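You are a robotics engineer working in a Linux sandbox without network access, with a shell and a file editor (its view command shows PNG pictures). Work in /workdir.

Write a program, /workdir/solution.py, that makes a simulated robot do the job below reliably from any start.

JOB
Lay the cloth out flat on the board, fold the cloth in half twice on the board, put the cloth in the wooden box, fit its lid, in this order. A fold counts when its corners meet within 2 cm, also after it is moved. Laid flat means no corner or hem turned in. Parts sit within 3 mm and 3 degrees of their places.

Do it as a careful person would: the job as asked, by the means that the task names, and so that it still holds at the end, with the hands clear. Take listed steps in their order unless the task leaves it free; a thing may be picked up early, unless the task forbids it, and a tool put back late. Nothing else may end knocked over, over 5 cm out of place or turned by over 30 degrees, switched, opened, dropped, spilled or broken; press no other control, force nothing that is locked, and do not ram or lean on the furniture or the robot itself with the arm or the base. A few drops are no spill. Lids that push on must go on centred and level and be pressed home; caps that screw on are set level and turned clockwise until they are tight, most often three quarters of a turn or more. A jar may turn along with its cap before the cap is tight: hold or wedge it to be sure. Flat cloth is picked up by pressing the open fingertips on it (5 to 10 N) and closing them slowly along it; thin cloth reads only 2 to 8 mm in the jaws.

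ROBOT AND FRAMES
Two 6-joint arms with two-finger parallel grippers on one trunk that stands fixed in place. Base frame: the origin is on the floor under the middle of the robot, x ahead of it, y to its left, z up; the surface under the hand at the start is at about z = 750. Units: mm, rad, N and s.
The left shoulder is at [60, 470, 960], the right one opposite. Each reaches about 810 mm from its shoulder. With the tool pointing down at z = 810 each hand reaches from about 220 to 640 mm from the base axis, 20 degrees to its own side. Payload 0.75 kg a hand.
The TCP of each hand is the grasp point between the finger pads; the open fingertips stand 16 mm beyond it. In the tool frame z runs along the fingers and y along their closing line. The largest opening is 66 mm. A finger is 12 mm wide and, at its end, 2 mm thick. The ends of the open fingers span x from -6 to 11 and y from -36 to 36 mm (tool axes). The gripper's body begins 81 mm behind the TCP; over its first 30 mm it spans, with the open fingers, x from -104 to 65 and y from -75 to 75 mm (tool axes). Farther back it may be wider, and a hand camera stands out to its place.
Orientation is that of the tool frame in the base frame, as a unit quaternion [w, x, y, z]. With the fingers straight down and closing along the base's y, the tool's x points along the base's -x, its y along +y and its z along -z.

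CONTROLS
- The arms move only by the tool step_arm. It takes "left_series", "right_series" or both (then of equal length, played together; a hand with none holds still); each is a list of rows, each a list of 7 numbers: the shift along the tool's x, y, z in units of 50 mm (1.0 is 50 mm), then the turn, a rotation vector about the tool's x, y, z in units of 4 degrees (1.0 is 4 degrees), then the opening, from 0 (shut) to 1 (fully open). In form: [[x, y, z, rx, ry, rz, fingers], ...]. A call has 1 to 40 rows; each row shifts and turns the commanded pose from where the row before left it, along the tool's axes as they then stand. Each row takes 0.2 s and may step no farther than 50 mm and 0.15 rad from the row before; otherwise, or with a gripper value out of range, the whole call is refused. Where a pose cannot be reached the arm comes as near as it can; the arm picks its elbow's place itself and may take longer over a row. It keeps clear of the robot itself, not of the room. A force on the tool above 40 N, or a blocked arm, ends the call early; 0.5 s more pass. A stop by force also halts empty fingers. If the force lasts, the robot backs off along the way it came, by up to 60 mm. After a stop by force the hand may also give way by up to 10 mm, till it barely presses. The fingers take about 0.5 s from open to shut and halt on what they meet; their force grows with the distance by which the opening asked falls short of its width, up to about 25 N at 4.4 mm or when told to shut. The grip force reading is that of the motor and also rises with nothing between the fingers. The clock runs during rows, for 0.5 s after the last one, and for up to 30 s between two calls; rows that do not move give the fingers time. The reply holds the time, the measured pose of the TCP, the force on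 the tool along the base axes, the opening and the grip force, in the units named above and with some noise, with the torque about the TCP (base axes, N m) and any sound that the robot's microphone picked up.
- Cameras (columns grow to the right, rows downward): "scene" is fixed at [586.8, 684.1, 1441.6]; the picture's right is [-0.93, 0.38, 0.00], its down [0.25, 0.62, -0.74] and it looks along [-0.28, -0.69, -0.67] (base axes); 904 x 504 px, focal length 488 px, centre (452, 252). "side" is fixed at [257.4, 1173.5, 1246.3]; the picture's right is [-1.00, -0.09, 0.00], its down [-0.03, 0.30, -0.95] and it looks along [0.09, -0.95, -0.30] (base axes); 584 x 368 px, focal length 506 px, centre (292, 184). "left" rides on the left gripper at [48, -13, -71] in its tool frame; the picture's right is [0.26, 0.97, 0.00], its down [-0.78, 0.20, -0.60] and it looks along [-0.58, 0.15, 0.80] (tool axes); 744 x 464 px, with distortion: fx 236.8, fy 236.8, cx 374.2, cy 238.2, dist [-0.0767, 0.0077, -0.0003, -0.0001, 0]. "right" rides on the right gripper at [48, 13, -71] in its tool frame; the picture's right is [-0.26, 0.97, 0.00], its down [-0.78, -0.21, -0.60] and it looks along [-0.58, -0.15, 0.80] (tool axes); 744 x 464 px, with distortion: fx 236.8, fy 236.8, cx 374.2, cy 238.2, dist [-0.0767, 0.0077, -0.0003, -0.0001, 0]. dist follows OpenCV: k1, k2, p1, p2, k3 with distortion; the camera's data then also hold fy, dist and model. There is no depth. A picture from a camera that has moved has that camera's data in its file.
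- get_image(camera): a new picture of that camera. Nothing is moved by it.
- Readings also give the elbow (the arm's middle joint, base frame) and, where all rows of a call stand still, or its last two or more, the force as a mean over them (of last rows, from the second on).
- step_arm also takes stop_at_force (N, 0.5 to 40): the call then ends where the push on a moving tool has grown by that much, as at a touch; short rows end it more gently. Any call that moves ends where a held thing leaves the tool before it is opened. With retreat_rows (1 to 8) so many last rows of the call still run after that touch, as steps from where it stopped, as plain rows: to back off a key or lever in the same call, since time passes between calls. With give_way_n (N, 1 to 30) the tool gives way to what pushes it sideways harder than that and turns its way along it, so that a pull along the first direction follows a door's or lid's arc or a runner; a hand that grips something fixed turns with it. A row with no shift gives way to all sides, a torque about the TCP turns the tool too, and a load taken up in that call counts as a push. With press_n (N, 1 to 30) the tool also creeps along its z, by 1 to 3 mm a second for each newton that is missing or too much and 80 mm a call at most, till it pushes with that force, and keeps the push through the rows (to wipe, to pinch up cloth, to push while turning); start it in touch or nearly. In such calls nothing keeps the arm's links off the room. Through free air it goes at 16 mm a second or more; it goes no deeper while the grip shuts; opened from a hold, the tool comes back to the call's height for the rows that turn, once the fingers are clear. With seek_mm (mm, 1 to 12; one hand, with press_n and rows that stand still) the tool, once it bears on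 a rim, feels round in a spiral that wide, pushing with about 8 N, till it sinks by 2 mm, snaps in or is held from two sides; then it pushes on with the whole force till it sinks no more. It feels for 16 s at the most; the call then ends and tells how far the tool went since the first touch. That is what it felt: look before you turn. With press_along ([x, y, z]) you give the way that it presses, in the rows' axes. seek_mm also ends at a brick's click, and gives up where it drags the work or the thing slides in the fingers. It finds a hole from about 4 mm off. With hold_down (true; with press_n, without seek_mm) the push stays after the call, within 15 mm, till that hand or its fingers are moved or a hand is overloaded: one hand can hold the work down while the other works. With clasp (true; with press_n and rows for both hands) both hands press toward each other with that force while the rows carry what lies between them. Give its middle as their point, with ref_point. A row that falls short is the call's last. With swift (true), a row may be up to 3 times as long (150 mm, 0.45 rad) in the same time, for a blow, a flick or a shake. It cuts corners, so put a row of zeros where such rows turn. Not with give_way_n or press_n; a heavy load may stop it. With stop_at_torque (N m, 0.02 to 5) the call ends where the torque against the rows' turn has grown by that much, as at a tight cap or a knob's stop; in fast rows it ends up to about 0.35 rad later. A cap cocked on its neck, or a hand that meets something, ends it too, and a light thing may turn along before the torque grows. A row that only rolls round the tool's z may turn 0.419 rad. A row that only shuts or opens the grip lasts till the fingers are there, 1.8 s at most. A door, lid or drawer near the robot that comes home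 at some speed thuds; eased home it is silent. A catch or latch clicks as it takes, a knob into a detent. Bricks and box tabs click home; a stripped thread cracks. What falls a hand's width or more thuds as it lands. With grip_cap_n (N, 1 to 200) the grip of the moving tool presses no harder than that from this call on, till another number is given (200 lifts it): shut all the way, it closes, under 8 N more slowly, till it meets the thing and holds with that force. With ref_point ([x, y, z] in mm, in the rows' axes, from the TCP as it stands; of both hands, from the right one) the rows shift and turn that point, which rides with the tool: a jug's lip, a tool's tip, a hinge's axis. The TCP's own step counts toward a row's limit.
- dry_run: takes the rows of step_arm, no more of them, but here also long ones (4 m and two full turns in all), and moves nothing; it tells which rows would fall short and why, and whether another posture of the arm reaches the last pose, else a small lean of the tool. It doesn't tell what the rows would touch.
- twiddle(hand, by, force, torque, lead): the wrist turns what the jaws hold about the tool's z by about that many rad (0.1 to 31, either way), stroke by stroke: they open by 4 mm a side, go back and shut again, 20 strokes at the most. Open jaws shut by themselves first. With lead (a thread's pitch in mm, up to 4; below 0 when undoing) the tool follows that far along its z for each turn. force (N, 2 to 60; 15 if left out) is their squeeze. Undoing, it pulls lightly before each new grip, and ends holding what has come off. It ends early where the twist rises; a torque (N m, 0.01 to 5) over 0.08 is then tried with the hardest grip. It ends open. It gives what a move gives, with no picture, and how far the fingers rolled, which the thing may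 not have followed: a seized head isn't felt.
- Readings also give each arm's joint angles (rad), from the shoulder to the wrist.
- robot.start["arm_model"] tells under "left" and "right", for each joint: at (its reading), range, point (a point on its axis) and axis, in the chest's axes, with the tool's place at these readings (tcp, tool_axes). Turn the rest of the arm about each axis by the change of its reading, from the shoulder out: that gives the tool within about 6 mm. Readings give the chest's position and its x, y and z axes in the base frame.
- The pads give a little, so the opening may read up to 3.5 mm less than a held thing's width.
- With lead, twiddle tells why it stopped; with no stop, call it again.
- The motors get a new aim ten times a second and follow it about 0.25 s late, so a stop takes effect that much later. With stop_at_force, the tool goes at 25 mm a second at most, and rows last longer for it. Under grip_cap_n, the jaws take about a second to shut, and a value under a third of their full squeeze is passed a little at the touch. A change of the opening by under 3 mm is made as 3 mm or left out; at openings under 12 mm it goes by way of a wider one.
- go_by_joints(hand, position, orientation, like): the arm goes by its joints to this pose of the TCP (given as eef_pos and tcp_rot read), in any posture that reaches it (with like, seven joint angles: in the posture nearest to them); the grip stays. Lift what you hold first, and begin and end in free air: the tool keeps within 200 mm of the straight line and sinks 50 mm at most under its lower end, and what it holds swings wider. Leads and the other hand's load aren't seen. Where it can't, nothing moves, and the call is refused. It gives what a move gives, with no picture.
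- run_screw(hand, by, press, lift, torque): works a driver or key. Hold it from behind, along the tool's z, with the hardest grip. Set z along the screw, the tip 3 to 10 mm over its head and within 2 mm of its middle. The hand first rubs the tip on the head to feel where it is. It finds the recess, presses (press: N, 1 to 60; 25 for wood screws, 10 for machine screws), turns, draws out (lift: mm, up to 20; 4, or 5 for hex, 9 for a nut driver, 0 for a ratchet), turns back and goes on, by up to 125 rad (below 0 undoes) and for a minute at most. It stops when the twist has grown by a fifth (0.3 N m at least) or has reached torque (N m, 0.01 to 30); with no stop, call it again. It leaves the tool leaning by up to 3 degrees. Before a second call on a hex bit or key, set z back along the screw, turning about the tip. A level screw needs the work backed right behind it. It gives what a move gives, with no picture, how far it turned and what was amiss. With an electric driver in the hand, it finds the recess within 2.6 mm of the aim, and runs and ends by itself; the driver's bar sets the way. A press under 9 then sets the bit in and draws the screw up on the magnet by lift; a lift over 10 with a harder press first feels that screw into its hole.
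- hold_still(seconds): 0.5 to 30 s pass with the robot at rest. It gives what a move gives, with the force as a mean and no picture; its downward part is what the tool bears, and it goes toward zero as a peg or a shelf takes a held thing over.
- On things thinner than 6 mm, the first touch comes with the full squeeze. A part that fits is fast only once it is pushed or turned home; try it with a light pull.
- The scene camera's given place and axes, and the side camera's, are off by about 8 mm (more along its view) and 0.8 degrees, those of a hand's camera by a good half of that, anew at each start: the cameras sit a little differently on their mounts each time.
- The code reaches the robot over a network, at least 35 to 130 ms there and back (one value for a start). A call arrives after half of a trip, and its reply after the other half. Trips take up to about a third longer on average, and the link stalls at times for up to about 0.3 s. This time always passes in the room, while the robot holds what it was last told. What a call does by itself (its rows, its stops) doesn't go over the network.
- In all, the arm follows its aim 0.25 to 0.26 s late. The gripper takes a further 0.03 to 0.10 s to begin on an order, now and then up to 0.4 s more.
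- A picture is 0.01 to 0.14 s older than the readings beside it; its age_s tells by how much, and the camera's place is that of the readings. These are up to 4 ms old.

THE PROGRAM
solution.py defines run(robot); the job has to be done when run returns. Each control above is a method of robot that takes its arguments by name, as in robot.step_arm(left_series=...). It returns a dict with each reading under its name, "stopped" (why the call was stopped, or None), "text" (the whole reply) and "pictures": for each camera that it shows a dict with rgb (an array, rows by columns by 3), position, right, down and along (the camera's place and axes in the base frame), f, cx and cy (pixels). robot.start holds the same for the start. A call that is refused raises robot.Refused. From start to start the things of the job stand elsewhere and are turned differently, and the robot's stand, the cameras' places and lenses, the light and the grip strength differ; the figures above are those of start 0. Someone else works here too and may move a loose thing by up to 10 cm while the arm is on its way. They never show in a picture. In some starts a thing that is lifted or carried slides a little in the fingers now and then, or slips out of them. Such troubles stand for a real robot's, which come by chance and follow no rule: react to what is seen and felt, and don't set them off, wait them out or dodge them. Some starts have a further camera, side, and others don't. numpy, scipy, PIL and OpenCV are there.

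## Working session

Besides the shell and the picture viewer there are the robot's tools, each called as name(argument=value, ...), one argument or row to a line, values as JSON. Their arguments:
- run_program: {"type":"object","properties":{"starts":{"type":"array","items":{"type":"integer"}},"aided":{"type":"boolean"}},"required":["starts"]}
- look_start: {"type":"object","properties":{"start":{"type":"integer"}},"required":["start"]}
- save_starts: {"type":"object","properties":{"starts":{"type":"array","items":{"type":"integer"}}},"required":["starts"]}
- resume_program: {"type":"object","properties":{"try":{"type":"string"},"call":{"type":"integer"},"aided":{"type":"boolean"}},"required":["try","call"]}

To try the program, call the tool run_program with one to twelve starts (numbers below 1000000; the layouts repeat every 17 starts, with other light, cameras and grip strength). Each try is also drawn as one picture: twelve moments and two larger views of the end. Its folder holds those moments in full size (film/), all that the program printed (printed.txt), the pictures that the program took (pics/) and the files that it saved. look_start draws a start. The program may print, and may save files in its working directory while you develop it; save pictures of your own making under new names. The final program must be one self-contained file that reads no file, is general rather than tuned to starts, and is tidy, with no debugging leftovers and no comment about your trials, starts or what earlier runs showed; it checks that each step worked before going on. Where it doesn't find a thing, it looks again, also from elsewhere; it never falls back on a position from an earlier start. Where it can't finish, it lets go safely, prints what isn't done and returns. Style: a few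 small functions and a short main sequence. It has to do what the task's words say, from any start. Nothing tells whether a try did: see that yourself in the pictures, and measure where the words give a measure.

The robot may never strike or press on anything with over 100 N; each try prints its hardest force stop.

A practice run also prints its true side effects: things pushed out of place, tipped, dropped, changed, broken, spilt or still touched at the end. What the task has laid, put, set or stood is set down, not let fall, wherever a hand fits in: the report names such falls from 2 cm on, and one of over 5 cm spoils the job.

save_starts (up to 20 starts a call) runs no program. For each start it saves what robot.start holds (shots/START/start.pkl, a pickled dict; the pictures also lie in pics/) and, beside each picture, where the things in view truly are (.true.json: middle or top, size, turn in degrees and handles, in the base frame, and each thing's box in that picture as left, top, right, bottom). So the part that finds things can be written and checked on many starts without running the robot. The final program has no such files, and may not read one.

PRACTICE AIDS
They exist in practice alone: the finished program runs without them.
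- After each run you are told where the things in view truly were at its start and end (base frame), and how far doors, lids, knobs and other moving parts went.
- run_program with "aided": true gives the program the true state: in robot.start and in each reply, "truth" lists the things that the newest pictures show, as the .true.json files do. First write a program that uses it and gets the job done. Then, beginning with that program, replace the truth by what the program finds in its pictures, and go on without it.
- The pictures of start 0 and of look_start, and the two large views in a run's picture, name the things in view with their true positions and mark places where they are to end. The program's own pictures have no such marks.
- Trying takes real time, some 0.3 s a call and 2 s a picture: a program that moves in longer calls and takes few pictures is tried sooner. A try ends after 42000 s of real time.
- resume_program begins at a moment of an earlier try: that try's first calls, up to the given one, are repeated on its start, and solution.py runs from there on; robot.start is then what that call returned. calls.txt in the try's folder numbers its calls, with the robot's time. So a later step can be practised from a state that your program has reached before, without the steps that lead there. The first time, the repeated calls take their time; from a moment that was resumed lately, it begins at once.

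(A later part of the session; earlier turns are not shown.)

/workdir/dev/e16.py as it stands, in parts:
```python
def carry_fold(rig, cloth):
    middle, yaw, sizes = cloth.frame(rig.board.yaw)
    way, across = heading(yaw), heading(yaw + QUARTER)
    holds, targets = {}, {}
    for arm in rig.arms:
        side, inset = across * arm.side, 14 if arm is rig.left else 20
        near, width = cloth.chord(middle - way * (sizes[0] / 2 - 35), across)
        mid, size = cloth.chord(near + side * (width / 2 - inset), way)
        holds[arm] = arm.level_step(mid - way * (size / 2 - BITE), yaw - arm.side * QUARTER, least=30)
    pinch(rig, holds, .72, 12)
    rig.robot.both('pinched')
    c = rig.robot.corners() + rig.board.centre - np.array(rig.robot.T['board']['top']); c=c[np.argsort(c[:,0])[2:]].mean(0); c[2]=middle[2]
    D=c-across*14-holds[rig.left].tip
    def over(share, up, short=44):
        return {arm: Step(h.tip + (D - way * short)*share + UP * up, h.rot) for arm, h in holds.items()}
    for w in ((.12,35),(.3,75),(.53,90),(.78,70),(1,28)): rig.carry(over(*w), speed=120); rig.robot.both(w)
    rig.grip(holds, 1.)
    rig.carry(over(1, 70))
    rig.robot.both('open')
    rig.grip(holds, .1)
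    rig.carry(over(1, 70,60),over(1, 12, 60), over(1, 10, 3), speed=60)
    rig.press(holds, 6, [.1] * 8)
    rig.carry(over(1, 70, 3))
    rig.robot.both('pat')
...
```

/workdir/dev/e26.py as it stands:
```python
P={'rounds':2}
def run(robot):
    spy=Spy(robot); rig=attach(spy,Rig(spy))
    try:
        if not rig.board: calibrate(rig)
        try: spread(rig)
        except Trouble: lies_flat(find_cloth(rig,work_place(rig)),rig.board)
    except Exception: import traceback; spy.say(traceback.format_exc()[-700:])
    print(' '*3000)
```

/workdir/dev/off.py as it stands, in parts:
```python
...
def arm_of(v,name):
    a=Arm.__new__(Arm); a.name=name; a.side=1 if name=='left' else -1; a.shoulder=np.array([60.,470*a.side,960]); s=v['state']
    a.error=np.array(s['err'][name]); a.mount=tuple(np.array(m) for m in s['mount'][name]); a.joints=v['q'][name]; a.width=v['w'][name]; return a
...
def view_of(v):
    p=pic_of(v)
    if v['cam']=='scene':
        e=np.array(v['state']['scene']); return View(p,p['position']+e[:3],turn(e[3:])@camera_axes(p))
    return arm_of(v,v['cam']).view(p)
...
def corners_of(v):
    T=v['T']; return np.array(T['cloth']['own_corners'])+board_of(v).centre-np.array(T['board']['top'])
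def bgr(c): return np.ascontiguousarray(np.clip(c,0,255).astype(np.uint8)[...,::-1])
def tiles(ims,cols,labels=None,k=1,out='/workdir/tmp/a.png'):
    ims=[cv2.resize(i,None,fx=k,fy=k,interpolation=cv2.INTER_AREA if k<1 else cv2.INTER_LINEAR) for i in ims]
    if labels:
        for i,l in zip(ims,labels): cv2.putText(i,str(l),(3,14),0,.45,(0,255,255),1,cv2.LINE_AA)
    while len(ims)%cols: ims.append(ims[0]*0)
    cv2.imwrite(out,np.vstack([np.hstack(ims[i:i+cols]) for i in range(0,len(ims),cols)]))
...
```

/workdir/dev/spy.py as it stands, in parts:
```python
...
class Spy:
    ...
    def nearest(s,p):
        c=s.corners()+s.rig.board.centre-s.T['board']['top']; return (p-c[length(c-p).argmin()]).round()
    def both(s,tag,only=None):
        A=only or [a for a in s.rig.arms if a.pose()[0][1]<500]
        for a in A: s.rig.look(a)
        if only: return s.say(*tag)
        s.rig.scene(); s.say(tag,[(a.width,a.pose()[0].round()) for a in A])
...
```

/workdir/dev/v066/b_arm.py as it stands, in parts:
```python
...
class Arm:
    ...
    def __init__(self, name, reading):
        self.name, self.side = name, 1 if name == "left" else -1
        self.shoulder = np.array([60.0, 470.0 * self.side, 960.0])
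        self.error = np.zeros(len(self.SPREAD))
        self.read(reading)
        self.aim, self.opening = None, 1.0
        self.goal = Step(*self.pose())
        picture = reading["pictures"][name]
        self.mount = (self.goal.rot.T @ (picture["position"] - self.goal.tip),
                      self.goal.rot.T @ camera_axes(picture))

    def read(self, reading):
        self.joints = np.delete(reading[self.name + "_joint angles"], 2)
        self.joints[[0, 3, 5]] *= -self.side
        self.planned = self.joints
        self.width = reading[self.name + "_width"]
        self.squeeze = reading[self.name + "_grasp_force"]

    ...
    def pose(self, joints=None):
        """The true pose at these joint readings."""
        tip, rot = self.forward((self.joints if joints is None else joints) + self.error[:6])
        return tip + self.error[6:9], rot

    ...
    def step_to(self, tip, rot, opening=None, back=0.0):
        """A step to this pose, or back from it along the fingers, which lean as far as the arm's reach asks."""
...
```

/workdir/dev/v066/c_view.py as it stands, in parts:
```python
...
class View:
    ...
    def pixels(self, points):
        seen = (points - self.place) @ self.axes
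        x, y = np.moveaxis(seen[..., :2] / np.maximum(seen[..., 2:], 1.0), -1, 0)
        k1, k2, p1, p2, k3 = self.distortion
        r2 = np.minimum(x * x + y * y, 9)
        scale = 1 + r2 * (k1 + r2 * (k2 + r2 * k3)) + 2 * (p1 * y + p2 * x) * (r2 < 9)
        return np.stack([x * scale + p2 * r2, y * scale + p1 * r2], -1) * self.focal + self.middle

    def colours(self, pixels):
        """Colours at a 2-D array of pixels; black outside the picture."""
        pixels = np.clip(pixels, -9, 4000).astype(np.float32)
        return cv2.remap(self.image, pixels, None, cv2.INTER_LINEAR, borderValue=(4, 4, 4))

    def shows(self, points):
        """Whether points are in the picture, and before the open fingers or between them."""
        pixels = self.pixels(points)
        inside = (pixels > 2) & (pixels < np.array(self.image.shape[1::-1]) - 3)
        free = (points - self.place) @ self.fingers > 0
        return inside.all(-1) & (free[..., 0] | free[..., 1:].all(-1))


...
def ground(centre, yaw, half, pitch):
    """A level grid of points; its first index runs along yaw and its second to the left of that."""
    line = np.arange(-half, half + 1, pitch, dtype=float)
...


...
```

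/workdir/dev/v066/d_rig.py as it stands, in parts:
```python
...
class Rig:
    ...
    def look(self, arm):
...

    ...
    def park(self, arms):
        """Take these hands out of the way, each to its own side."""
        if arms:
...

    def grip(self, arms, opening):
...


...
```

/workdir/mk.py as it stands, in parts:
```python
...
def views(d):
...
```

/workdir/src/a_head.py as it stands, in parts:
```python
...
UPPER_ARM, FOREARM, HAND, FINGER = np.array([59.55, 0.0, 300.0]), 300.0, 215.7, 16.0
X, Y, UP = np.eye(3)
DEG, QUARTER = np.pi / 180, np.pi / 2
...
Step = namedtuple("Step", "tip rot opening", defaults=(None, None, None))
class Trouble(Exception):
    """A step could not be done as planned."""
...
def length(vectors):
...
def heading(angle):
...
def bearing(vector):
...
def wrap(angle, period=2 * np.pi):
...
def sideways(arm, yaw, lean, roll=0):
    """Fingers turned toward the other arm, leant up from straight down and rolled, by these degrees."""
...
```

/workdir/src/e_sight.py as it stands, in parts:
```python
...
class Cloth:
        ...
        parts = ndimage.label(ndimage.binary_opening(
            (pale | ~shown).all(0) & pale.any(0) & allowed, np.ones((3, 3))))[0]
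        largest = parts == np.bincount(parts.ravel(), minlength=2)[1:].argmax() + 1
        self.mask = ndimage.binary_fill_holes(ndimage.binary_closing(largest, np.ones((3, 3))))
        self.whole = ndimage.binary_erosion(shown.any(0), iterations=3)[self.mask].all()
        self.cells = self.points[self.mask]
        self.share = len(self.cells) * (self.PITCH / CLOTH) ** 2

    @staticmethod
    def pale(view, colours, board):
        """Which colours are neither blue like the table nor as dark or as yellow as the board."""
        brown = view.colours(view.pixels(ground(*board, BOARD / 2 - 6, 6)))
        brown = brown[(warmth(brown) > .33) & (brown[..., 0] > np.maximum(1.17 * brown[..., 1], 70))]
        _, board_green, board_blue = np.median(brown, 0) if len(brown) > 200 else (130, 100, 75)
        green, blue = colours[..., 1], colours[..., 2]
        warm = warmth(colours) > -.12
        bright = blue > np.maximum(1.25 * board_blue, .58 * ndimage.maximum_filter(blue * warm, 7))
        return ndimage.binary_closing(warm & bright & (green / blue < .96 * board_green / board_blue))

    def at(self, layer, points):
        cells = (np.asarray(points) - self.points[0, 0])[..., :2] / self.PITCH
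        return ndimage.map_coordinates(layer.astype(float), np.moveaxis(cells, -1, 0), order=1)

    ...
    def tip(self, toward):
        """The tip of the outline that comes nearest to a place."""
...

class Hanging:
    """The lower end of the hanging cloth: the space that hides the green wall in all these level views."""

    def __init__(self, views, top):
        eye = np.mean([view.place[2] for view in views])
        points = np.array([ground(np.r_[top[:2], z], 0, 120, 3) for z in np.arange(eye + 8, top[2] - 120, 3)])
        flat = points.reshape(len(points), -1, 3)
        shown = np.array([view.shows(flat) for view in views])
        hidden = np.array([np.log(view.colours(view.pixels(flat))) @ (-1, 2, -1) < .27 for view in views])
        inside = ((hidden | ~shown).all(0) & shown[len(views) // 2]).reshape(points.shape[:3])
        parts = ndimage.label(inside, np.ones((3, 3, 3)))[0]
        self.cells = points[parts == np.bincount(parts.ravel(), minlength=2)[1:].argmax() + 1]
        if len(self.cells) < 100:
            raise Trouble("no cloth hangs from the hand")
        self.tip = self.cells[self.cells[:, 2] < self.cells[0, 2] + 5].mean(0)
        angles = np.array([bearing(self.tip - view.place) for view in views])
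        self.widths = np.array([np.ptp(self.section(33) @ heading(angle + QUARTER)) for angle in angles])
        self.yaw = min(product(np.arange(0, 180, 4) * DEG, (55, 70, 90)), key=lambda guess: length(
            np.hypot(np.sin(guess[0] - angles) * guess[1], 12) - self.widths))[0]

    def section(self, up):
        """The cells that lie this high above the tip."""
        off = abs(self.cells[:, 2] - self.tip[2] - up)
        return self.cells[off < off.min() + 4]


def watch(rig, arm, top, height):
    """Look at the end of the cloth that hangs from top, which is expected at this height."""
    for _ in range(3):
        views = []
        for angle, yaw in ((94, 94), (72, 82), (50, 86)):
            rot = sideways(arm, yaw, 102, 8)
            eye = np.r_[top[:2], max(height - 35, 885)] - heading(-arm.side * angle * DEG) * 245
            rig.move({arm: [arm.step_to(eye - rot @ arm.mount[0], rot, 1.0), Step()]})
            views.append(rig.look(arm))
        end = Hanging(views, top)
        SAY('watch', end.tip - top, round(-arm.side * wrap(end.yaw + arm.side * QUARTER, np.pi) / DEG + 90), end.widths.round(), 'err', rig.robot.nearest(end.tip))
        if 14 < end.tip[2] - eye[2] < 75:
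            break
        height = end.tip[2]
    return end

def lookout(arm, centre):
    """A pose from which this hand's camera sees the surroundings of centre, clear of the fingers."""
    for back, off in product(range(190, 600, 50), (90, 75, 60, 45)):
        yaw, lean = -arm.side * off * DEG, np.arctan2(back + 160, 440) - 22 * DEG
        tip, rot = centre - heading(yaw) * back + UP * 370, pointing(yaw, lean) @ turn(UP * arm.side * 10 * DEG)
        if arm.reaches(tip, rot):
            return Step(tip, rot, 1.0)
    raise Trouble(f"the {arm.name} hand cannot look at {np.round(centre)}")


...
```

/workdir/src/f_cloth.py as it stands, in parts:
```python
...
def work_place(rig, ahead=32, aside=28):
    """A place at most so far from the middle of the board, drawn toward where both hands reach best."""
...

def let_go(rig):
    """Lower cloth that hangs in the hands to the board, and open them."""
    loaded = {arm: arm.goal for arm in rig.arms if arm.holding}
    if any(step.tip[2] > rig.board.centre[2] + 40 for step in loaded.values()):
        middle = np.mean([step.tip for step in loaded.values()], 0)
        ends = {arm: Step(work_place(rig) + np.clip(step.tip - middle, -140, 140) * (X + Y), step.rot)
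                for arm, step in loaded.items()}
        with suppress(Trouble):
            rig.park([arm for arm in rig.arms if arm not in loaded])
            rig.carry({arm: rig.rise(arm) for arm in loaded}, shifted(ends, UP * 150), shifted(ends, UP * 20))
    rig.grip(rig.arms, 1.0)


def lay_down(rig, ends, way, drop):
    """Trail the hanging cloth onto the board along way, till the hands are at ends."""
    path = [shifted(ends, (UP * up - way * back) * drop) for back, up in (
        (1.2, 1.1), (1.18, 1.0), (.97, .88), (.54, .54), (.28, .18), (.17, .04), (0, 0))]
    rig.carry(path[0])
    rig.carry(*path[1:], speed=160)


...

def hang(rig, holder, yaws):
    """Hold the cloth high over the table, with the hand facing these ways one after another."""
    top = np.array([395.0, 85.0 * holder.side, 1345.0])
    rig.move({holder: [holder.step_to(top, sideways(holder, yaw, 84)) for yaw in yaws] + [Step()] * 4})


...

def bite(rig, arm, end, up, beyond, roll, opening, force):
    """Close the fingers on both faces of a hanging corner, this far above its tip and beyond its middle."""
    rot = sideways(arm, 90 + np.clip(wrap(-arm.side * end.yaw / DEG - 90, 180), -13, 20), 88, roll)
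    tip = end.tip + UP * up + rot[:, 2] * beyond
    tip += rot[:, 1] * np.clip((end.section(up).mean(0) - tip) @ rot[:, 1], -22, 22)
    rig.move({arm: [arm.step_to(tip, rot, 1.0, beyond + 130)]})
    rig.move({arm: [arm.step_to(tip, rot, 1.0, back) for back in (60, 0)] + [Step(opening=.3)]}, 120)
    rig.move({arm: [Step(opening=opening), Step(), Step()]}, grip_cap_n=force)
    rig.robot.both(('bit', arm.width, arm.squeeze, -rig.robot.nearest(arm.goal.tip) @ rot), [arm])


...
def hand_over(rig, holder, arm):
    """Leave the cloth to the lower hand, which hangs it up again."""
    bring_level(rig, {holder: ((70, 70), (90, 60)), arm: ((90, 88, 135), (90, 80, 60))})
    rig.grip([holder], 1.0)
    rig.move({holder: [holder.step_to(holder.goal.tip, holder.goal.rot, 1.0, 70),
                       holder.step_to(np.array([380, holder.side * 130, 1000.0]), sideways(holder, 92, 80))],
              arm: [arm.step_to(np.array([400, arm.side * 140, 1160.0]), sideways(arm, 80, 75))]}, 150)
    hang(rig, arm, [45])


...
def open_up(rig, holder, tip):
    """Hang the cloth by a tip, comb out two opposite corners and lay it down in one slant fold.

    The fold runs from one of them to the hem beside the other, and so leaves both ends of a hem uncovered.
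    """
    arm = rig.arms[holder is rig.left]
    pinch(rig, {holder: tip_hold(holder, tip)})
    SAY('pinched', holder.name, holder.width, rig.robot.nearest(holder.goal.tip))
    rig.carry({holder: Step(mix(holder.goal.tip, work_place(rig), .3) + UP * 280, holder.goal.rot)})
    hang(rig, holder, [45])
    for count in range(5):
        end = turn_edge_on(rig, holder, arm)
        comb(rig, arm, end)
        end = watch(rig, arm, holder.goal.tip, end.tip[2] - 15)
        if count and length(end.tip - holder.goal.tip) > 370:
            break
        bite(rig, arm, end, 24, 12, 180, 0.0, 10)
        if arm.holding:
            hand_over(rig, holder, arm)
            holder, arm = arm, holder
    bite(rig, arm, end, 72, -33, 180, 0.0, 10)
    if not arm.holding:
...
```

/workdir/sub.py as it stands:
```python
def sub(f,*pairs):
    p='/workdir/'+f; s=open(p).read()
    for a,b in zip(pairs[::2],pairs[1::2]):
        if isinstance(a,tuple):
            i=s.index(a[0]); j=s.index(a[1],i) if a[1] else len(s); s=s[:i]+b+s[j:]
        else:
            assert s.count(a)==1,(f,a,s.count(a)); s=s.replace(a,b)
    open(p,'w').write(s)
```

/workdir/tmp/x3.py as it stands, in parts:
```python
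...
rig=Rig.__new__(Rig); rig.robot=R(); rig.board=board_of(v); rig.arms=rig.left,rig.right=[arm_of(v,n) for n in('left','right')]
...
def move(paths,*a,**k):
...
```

```bash
cd /workdir && cat > tmp/w1.py <<'E'
"""w1.py RUN [starts] : collect watch triples"""
exec(open('/workdir/dev/off.py').read())
def triples(d):
    V=[v for v in mk.views(d) if v['where'].endswith('watch/look')]
    return [V[i:i+3] for i in range(0,len(V)-2,3)]
def upright(v,t,half=130,p=1.6):
    view=view_of(v); ac=heading(bearing(t-view.place)-QUARTER)
    P=t+np.arange(-half,half+1,p)[:,None]*ac+np.arange(130,-60,-p)[:,None,None]*UP
    return view,P,view.colours(view.pixels(P))
if __name__=='__main__':
    ims=[];L=[]
    for d,ks in (('068_start0',(0,4)),('068_start1',(0,3)),('068_start2',(0,)),('068_start3',(0,5)),('068_start8',(0,5))):
        TT=triples(d)
        for k in ks:
            row=[]
            for v in TT[k]:
                T=corners_of(v); t=T[T[:,2].argmin()]; view,P,col=upright(v,t,160,2)
                m=np.log(col)@(-1,2,-1)<.27; sh=view.shows(P)
                row.append(np.vstack([bgr(col),np.uint8(np.dstack([m*255,m*255*sh,~sh*200]))]))
            ims.append(np.hstack(row)); L.append(f"{d[9:]} {v['cam'][0]}{v['n']} {(t-view.place)[2]:.0f}")
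    tiles(ims,3,L,1)
E
python3 tmp/w1.py; grep -h -A2 'force' runs/068_start{0,3,8,12}/log.txt | grep -v TEXT | cut -c1-150 | head -14
```

```text
223  spread/__exit__/recovering/let_go/carry t=396.9 stopped in row 31 (left hand): the force on the tool passed its limit at 42 N (the readings are f
     l [429.6 -46.4 802.9] e=[10.8 -0.  34. ] F=[2.8, -1.5, 0.8] w=2.1 g=11.0 lean=85
     cloth [[437, -32, 835], [454, -33, 761], [419, 8, 751], [347, 54, 752]] open=0.17 top=835.0
--
342  spread/__exit__/recovering/let_go/carry t=552.1 stopped in row 28 (right hand): the force on the tool passed its limit at 46 N (the readings are 
     r [ 431.9 -113.6  801.5] e=[ 8.5 -0.7 30.2] F=[1.6, -0.4, 2.8] w=1.9 g=11.4 lean=84
     cloth [[439, -119, 826], [469, -142, 751], [388, -82, 751], [471, -145, 752]] open=0.2 top=826.0
--
107  spread/__exit__/recovering/let_go/carry t=194.2 stopped in row 31 (left hand): the force on the tool passed its limit at 40 N (the readings are f
     l [420.6  -3.1 788.9] e=[11.9 -2.4 36.5] F=[1.8, -1.4, 1.0] w=2.2 g=27.0 lean=85
     cloth [[433, 105, 740], [406, -66, 737], [444, -5, 835], [461, -35, 737]] open=0.19 top=835.0
--
317  spread/__exit__/recovering/let_go/carry t=573.7 stopped in row 31 (left hand): the force on the tool passed its limit at 41 N (the readings are f
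     l [422.   -5.8 791.1] e=[13.3 -5.1 38.7] F=[3.4, -3.0, 0.7] w=2.6 g=26.6 lean=86
```

View /workdir/tmp/a.png

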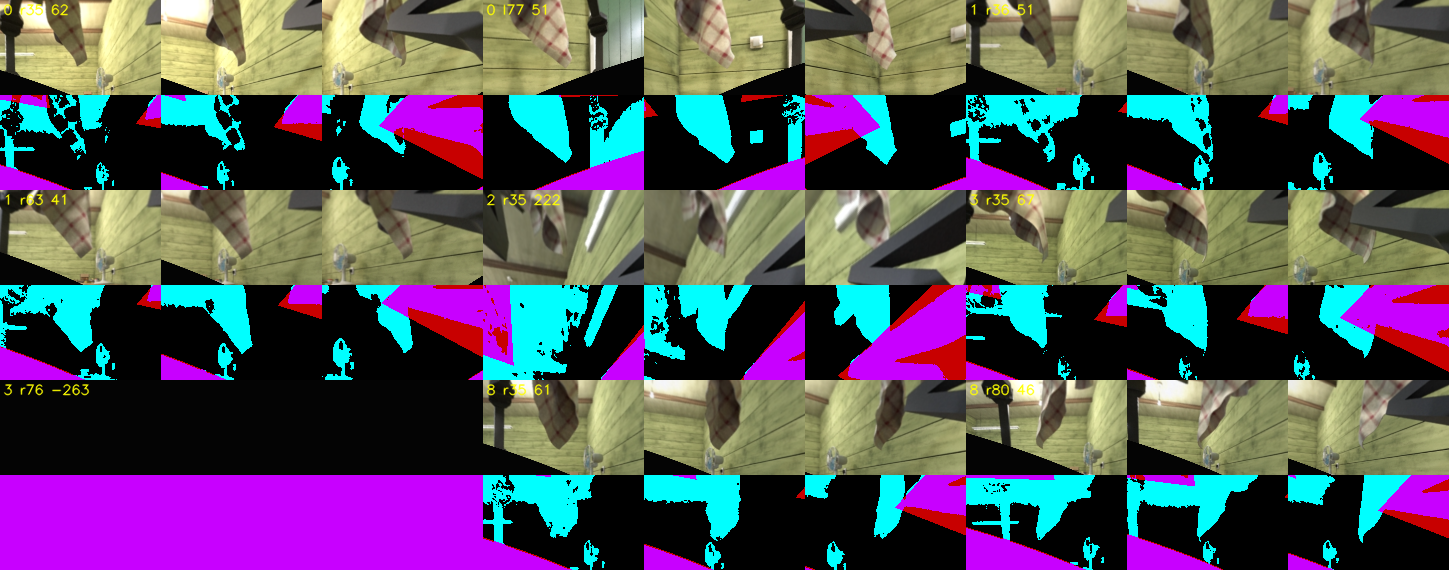

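```bash
cd /workdir && python3 - <<'E'
from sub import sub
sub('src/e_sight.py',('        points = np.array([ground(np.r_[top','        parts = ndimage.label(inside'),'''        points = np.array([ground(np.r_[top[:2], eye + up], 0, 111, 3) for up in range(-6, 170, 3)])
        inside = np.all([self.hides_wall(view, points.reshape(len(points), -1, 3)) for view in views], 0)
''','ndimage.label(inside, np.ones((3, 3, 3)))','ndimage.label(inside.reshape(points.shape[:3]), np.ones((3, 3, 3)))',
'''    def section(self, up):''','''    @staticmethod
    def hides_wall(view, points):
        shown, colours = view.shows(points), view.colours(view.pixels(points))
        green = np.log(colours) @ (-1, 1.5, -.5)
        return shown & (green < np.percentile(green[shown], 75) - .11)

    def section(self, up):''')
E
cat > tmp/w2.py <<'E'
__name__='x'; exec(open('/workdir/tmp/w1.py').read())
ims=[];L=[]
for d in sorted(glob.glob(f'/workdir/runs/{sys.argv[1]}_*')):
    d=d.split('/')[-1]; last=None; k=0
    for tr in triples(d):
        V=[view_of(v) for v in tr]; T=corners_of(tr[-1]); t=T[T[:,2].argmin()]
        top_=arm_of(tr[0],'left' if tr[0]['cam']=='right' else 'right').pose()[0]
        if not 0<t[2]-V[0].place[2]<90 or (last is not None and length(t-last)<12): continue
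        last=t; k+=1
        if k>int(sys.argv[2]): break
        try: H=Hanging(V,top_)
        except Trouble: print(d,tr[-1]['n'],'none'); continue
        yaw=wrap((1 if tr[0]['cam']=='right' else -1)*H.yaw/DEG-90,180)+90
        row=[]
        for v in tr:
            view,P,col=upright(v,t,90,1.6); im=bgr(col); _,P2,_=upright(v,t,180,1.6); m=Hanging.hides_wall(view,P2)[:,56:56+im.shape[1]]
            im[m&~ndimage.binary_erosion(m)]=(255,255,0)
            q=length(view.pixels(P)-view.pixels(H.tip)); i,j=np.unravel_index(q.argmin(),q.shape); cv2.circle(im,(int(j),int(i)),2,(0,0,255),-1); row.append(im[10:105])
        ims.append(np.hstack(row)); L.append(f"{d[9:]} {v['cam'][0]}{v['n']} e{(H.tip-t).round().astype(int)} y{yaw:.0f} w{H.widths.round().astype(int)}".replace('  ',' '))
tiles(ims,4,L,1.15)
E
python3 tmp/w2.py 068 6
```

```text
(no output)
```

View /workdir/tmp/a.png

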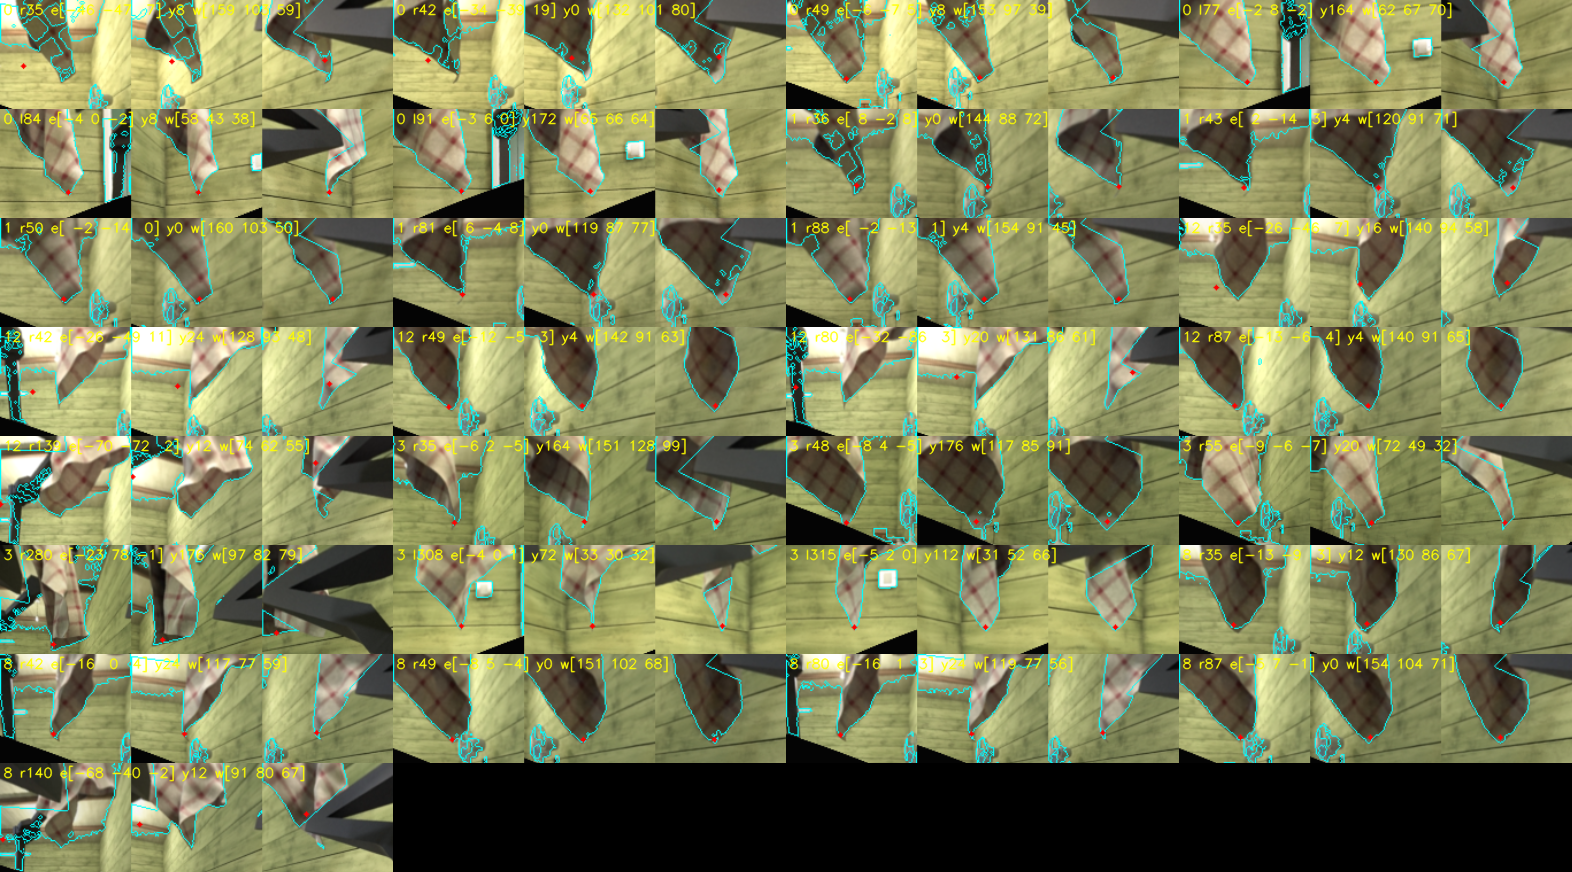

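```bash
cd /workdir; python3 - <<'E'
from sub import sub
sub('src/a_head.py','X, Y, UP = np.eye(3)','HOOK = np.array([395.0, 85.0, 1345.0])\nX, Y, UP = np.eye(3)')
sub('src/b_arm.py','''        self.error = np.zeros(len(self.SPREAD))''','''        self.hook, self.backdrops = HOOK * [1, self.side, 1], None
        self.error = np.zeros(len(self.SPREAD))''')
sub('src/e_sight.py',('class Hanging','def lookout'),'''class Hanging:
    """The lower end of the hanging cloth: the space that hides the backdrop in all these level views."""

    def __init__(self, views, backdrops, hook):
        points = np.array([ground(np.r_[hook[:2], views[0].place[2] + up], 0, 111, 3) for up in range(-66, 130, 3)])
        inside = np.all([self.hides(*pair, points.reshape(len(points), -1, 3)) for pair in zip(views, backdrops)], 0)
        parts = ndimage.label(inside.reshape(points.shape[:3]), np.ones((3, 3, 3)))[0]
        self.cells = points[parts == np.bincount(parts.ravel(), minlength=2)[1:].argmax() + 1]
        if len(self.cells) < 300:
            raise Trouble("no cloth hangs from the hand")
        self.tip = self.cells[self.cells[:, 2] < self.cells[2, 2] + 5].mean(0)
        angles = np.array([bearing(self.tip - view.place) for view in views])
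        self.widths = np.array([np.ptp(self.section(33) @ heading(angle + QUARTER)) for angle in angles])
        self.yaw = min(product(np.arange(0, 180, 4) * DEG, (55, 70, 90)), key=lambda guess: length(
            np.hypot(np.sin(guess[0] - angles) * guess[1], 12) - self.widths))[0]

    @staticmethod
    def hides(view, backdrop, points):
        now, before = (np.log(each.colours(each.pixels(points - view.place + each.place)) + 10)
                       for each in (view, backdrop))
        change = now - before - np.median((now - before)[view.shows(points) & (before[..., 1] > before[..., 2] + .2)
                                                         & (abs((now - before) @ (1, -1.5, .5)) < .05)], 0)
        return (abs(change @ (1, -1.5, .5)) > .09) | (abs(change[..., 1]) > .35)

    def section(self, up):
        """The cells that lie this high above the tip."""
        off = abs(self.cells[:, 2] - self.tip[2] - up)
        return self.cells[off < off.min() + 4]


def level_views(rig, arm):
    """Pictures of the space under the other hand's hook, from three sides."""
    views = []
    for angle, yaw in ((94, 94), (72, 82), (50, 86)):
        rot = sideways(arm, yaw, 90, 4)
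        eye = arm.hook * (X - Y) + UP * 955 - heading(-arm.side * angle * DEG) * 245
        rig.move({arm: [arm.step_to(eye - rot @ arm.mount[0], rot, .2), Step()]})
        views.append(rig.look(arm))
    return views


def watch(rig, holder, arm):
    end = Hanging(level_views(rig, arm), arm.backdrops, holder.hook)
    SAY('watch', (end.tip - holder.goal.tip).round(), round(wrap(-arm.side * end.yaw / DEG - 90, 180) + 90), end.widths.round(), 'err', rig.robot.nearest(end.tip))
    return end


''')
sub('src/f_cloth.py',('def let_go','def lay_down'),'''def let_go(rig):
    """Lower what hangs in the hands to the board, and open them."""
    loaded = [arm for arm in rig.arms if arm.holding and arm.goal.tip[2] > rig.board.centre[2] + 40]
    if loaded:
        arm = max(loaded, key=lambda arm: arm.goal.tip[2])
        others = [other for other in rig.arms if other is not arm]
        with suppress(Trouble):
            rig.grip(others, 1.0)
            rig.park(others)
            rig.move({arm: [arm.step_to(work_place(rig) + Y * arm.side * aside + UP * up, sideways(arm, 45, 20))
                            for aside, up in ((-50, 330), (0, 170), (80, 15))]})
    rig.grip(rig.arms, 1.0)


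''',('def hang(','def bite'),'''def hang(rig, holder, *postures):
    """Hold the cloth high over the table. A posture tells how the hand faces and how far it is below its hook."""
    rig.move({holder: [holder.step_to(holder.hook - UP * lower, sideways(holder, yaw, 84 - lower / 6))
                       for yaw, lower in postures] + [Step()] * 4})


def turn_edge_on(rig, holder, arm):
    """Turn and lower the hanging cloth till a hem of its lowest corner faces the free hand. Gives that end."""
    posture = np.array([45.0, 0.0])
    for last in (False, False, True):
        try:
            end = watch(rig, holder, arm)
            yaw = wrap(posture[0] + arm.side * end.yaw / DEG + 48, 180) + 37
            wanted = np.clip([yaw, posture[1] + end.tip[2] - 945], (-9, 0), (103, 150))
        except Trouble:
            if posture[1] or last:
                raise
            wanted = posture + (0, 120)
        if last or (abs(wanted - posture) < (20, 45)).all():
            return end
        hang(rig, holder, *np.linspace(posture, wanted, 7)[1:])
        SAY('turned', wanted.round())
        posture = wanted


''','hang(rig, arm, [45])','hang(rig, arm, (45, 0))','hang(rig, holder, [45])','hang(rig, holder, (45, 0))',
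'watch(rig, arm, holder.goal.tip, end.tip[2] - 15)','watch(rig, holder, arm)',
'''    arm = rig.arms[holder is rig.left]
''','''    for arm in rig.arms:
        if not arm.backdrops:
            rig.park(rig.arms)
            arm.backdrops = level_views(rig, arm)
    arm = rig.arms[holder is rig.left]
''','''    rig.move({arm: [arm.step_to(tip, rot, 1.0, back) for back in (60, 0)] + [Step(opening=.3)]}, 120)
''','''    rig.move({arm: [arm.step_to(tip, rot, 1.0, back) for back in (60, 0)]}, 120)
    rig.robot.both(('at',), [arm])
    rig.grip([arm], .3)
''')
E
sed -i "s/P={'rounds':2}/P={'rounds':1}/" dev/e26.py; sed -i 's/for count in range(5):/for count in range(3):/' src/f_cloth.py; ./mk.py dev/e26.py; cat > pw <<'E'
#!/bin/bash
# pw RUN [starts...] compact printed without truth
r=$1; shift; for d in $( [ $# = 0 ] && ls -d runs/${r}_* || for s in $@; do echo runs/${r}_start$s; done ); do echo -n "== ${d##*start}: "; sed -E 's/ t=[0-9.]+ real=[0-9]+//; s/ \[\[-?[0-9]+, -?[0-9]+, [0-9]+\], .*(open=[0-9.]+).*/ \1/; /flat/!s/ open=.*//; s/([0-9])\. /\1 /g; s/([0-9])\.\]/\1]/g; s/\[ +/[/g' $d/printed.txt | grep -vE "${SKIP:-^#[0-9]+ (at|level|laid)$}" | tr -s ' ' | tr '\n' ' ' | cut -c1-${W:-1500}; echo; done
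E
chmod +x pw
```

```text
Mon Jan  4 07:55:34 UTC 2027
```

run_program(
  starts=[0,1,2,3,8,12],
  aided=true,
)

```text
start 0: the program ran to its end; ended at 158 s after 93 calls; force stops 0; side effects: paste cloth is still touched; picture: runs/069_start0/film.png
truly, at the start (base frame, mm): cloth middle [456.0, 279.0, 765.0], its own corners [[426.0, 346.0, 745.0], [372.0, 281.0, 751.0], [552.0, 269.0, 745.0], [464.0, 349.0, 746.0]], 23% lying open; board top [398.0, -69.0, 750.0], turned -91.0 degrees; cloth box top [301.0, -417.0, 750.0], turned -91.0 degrees; wooden lid middle [562.0, -417.0, 766.0], turned -73.0 degrees; wooden box middle [301.0, -417.0, 767.0], turned -91.0 degrees
truly, at the end (base frame, mm): cloth middle [370.0, -23.0, 996.0], its own corners [[370.0, 56.0, 981.0], [302.0, -80.0, 921.0], [409.0, -80.0, 917.0], [370.0, -45.0, 892.0]], 16% lying open; board top [398.0, -69.0, 750.0], turned -91.0 degrees; wooden lid middle [562.0, -417.0, 766.0], turned -73.0 degrees; laurel jar middle [770.0, -107.0, 782.0], turned -91.0 degrees; wooden box middle [301.0, -417.0, 767.0], turned -91.0 degrees; benzoin jar middle [786.0, -8.0, 799.0], turned -74.0 degrees; sage jar middle [760.0, -232.0, 791.0], turned -89.0 degrees

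start 1: the program ran to its end; ended at 136 s after 71 calls; force stops 0; side effects: none; picture: runs/069_start1/film.png
truly, at the start (base frame, mm): cloth middle [465.0, 190.0, 755.0], its own corners [[426.0, 253.0, 739.0], [370.0, 185.0, 748.0], [577.0, 173.0, 739.0], [466.0, 266.0, 740.0]], 26% lying open; board top [434.0, -149.0, 744.0], turned -91.0 degrees; cloth box top [337.0, -497.0, 744.0], turned -91.0 degrees; wooden lid middle [604.0, -496.0, 760.0], turned 99.0 degrees; wooden box middle [337.0, -497.0, 760.0], turned -91.0 degrees
truly, at the end (base frame, mm): cloth middle [353.0, -89.0, 762.0], its own corners [[370.0, -31.0, 745.0], [334.0, -193.0, 758.0], [381.0, -70.0, 767.0], [422.0, -163.0, 753.0]], 21% lying open; board top [434.0, -149.0, 744.0], turned -91.0 degrees; cloth box top [337.0, -497.0, 744.0], turned -91.0 degrees; wooden lid middle [604.0, -496.0, 760.0], turned 99.0 degrees; wooden box middle [337.0, -497.0, 760.0], turned -91.0 degrees

start 2: the program ran to its end; ended at 216 s after 123 calls; force stops 0; side effects: none; picture: runs/069_start2/film.png
truly, at the start (base frame, mm): cloth middle [427.0, 351.0, 755.0], its own corners [[405.0, 417.0, 734.0], [342.0, 364.0, 741.0], [535.0, 308.0, 734.0], [442.0, 409.0, 734.0]], 22% lying open; board top [421.0, -32.0, 739.0], turned -91.0 degrees; cloth box top [324.0, -381.0, 739.0], turned -91.0 degrees; wooden lid middle [600.0, -383.0, 755.0], turned -117.0 degrees; wooden box middle [324.0, -381.0, 755.0], turned -91.0 degrees
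truly, at the end (base frame, mm): cloth middle [406.0, -1.0, 752.0], its own corners [[368.0, 20.0, 740.0], [414.0, 84.0, 743.0], [430.0, -49.0, 764.0], [432.0, -9.0, 748.0]], 25% lying open; board top [421.0, -32.0, 739.0], turned -91.0 degrees; cloth box top [324.0, -381.0, 739.0], turned -91.0 degrees; wooden lid middle [600.0, -383.0, 755.0], turned -117.0 degrees; wooden box middle [324.0, -381.0, 755.0], turned -91.0 degrees

start 3: the program ran to its end; ended at 247 s after 144 calls; force stops 0; side effects: none; picture: runs/069_start3/film.png
truly, at the start (base frame, mm): cloth middle [487.0, 199.0, 766.0], its own corners [[453.0, 255.0, 745.0], [396.0, 208.0, 755.0], [607.0, 171.0, 745.0], [484.0, 267.0, 747.0]], 25% lying open; board top [454.0, -141.0, 750.0], turned -91.0 degrees; cloth box top [360.0, -490.0, 750.0], turned -91.0 degrees; wooden lid middle [607.0, -522.0, 766.0], turned 91.0 degrees; wooden box middle [360.0, -490.0, 767.0], turned -91.0 degrees
truly, at the end (base frame, mm): cloth middle [431.0, -286.0, 767.0], its own corners [[229.0, -316.0, 753.0], [476.0, -343.0, 751.0], [466.0, -206.0, 751.0], [518.0, -328.0, 763.0]], 28% lying open; board top [454.0, -141.0, 750.0], turned -91.0 degrees; cloth box top [360.0, -490.0, 750.0], turned -91.0 degrees; wooden lid middle [607.0, -522.0, 766.0], turned 91.0 degrees; wooden box middle [360.0, -490.0, 767.0], turned -91.0 degrees

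start 8: the program ran to its end; ended at 140 s after 94 calls; force stops 0; side effects: paste cloth is still touched; picture: runs/069_start8/film.png
truly, at the start (base frame, mm): cloth middle [284.0, 316.0, 748.0], its own corners [[249.0, 375.0, 731.0], [190.0, 322.0, 741.0], [388.0, 297.0, 731.0], [300.0, 395.0, 731.0]], 23% lying open; board top [380.0, -14.0, 736.0], turned -86.0 degrees; cloth box top [314.0, -369.0, 736.0], turned -86.0 degrees; wooden lid middle [559.0, -381.0, 752.0], turned 7.0 degrees; wooden box middle [314.0, -369.0, 753.0], turned -86.0 degrees
truly, at the end (base frame, mm): cloth middle [334.0, 41.0, 953.0], its own corners [[337.0, 121.0, 907.0], [350.0, 55.0, 922.0], [374.0, -10.0, 782.0], [341.0, 47.0, 918.0]], 12% lying open; board top [380.0, -14.0, 736.0], turned -86.0 degrees; cloth box top [314.0, -369.0, 736.0], turned -86.0 degrees; wooden lid middle [559.0, -381.0, 752.0], turned 7.0 degrees; wooden box middle [314.0, -369.0, 753.0], turned -86.0 degrees

start 12: the program ran to its end; ended at 139 s after 78 calls; force stops 0; side effects: none; picture: runs/069_start12/film.png
truly, at the start (base frame, mm): cloth middle [323.0, 285.0, 763.0], its own corners [[262.0, 338.0, 743.0], [244.0, 256.0, 755.0], [429.0, 312.0, 743.0], [314.0, 359.0, 743.0]], 22% lying open; board top [395.0, -81.0, 748.0], turned -85.0 degrees; cloth box top [337.0, -438.0, 748.0], turned -85.0 degrees; wooden lid middle [592.0, -428.0, 764.0], turned 179.0 degrees; wooden box middle [337.0, -438.0, 765.0], turned -85.0 degrees
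truly, at the end (base frame, mm): cloth middle [386.0, -20.0, 768.0], its own corners [[379.0, 4.0, 749.0], [438.0, -81.0, 760.0], [422.0, 28.0, 752.0], [414.0, -99.0, 785.0]], 19% lying open; board top [395.0, -81.0, 748.0], turned -85.0 degrees; cloth box top [337.0, -438.0, 748.0], turned -85.0 degrees; wooden lid middle [592.0, -428.0, 764.0], turned 179.0 degrees; wooden box middle [337.0, -438.0, 765.0], turned -85.0 degrees
```

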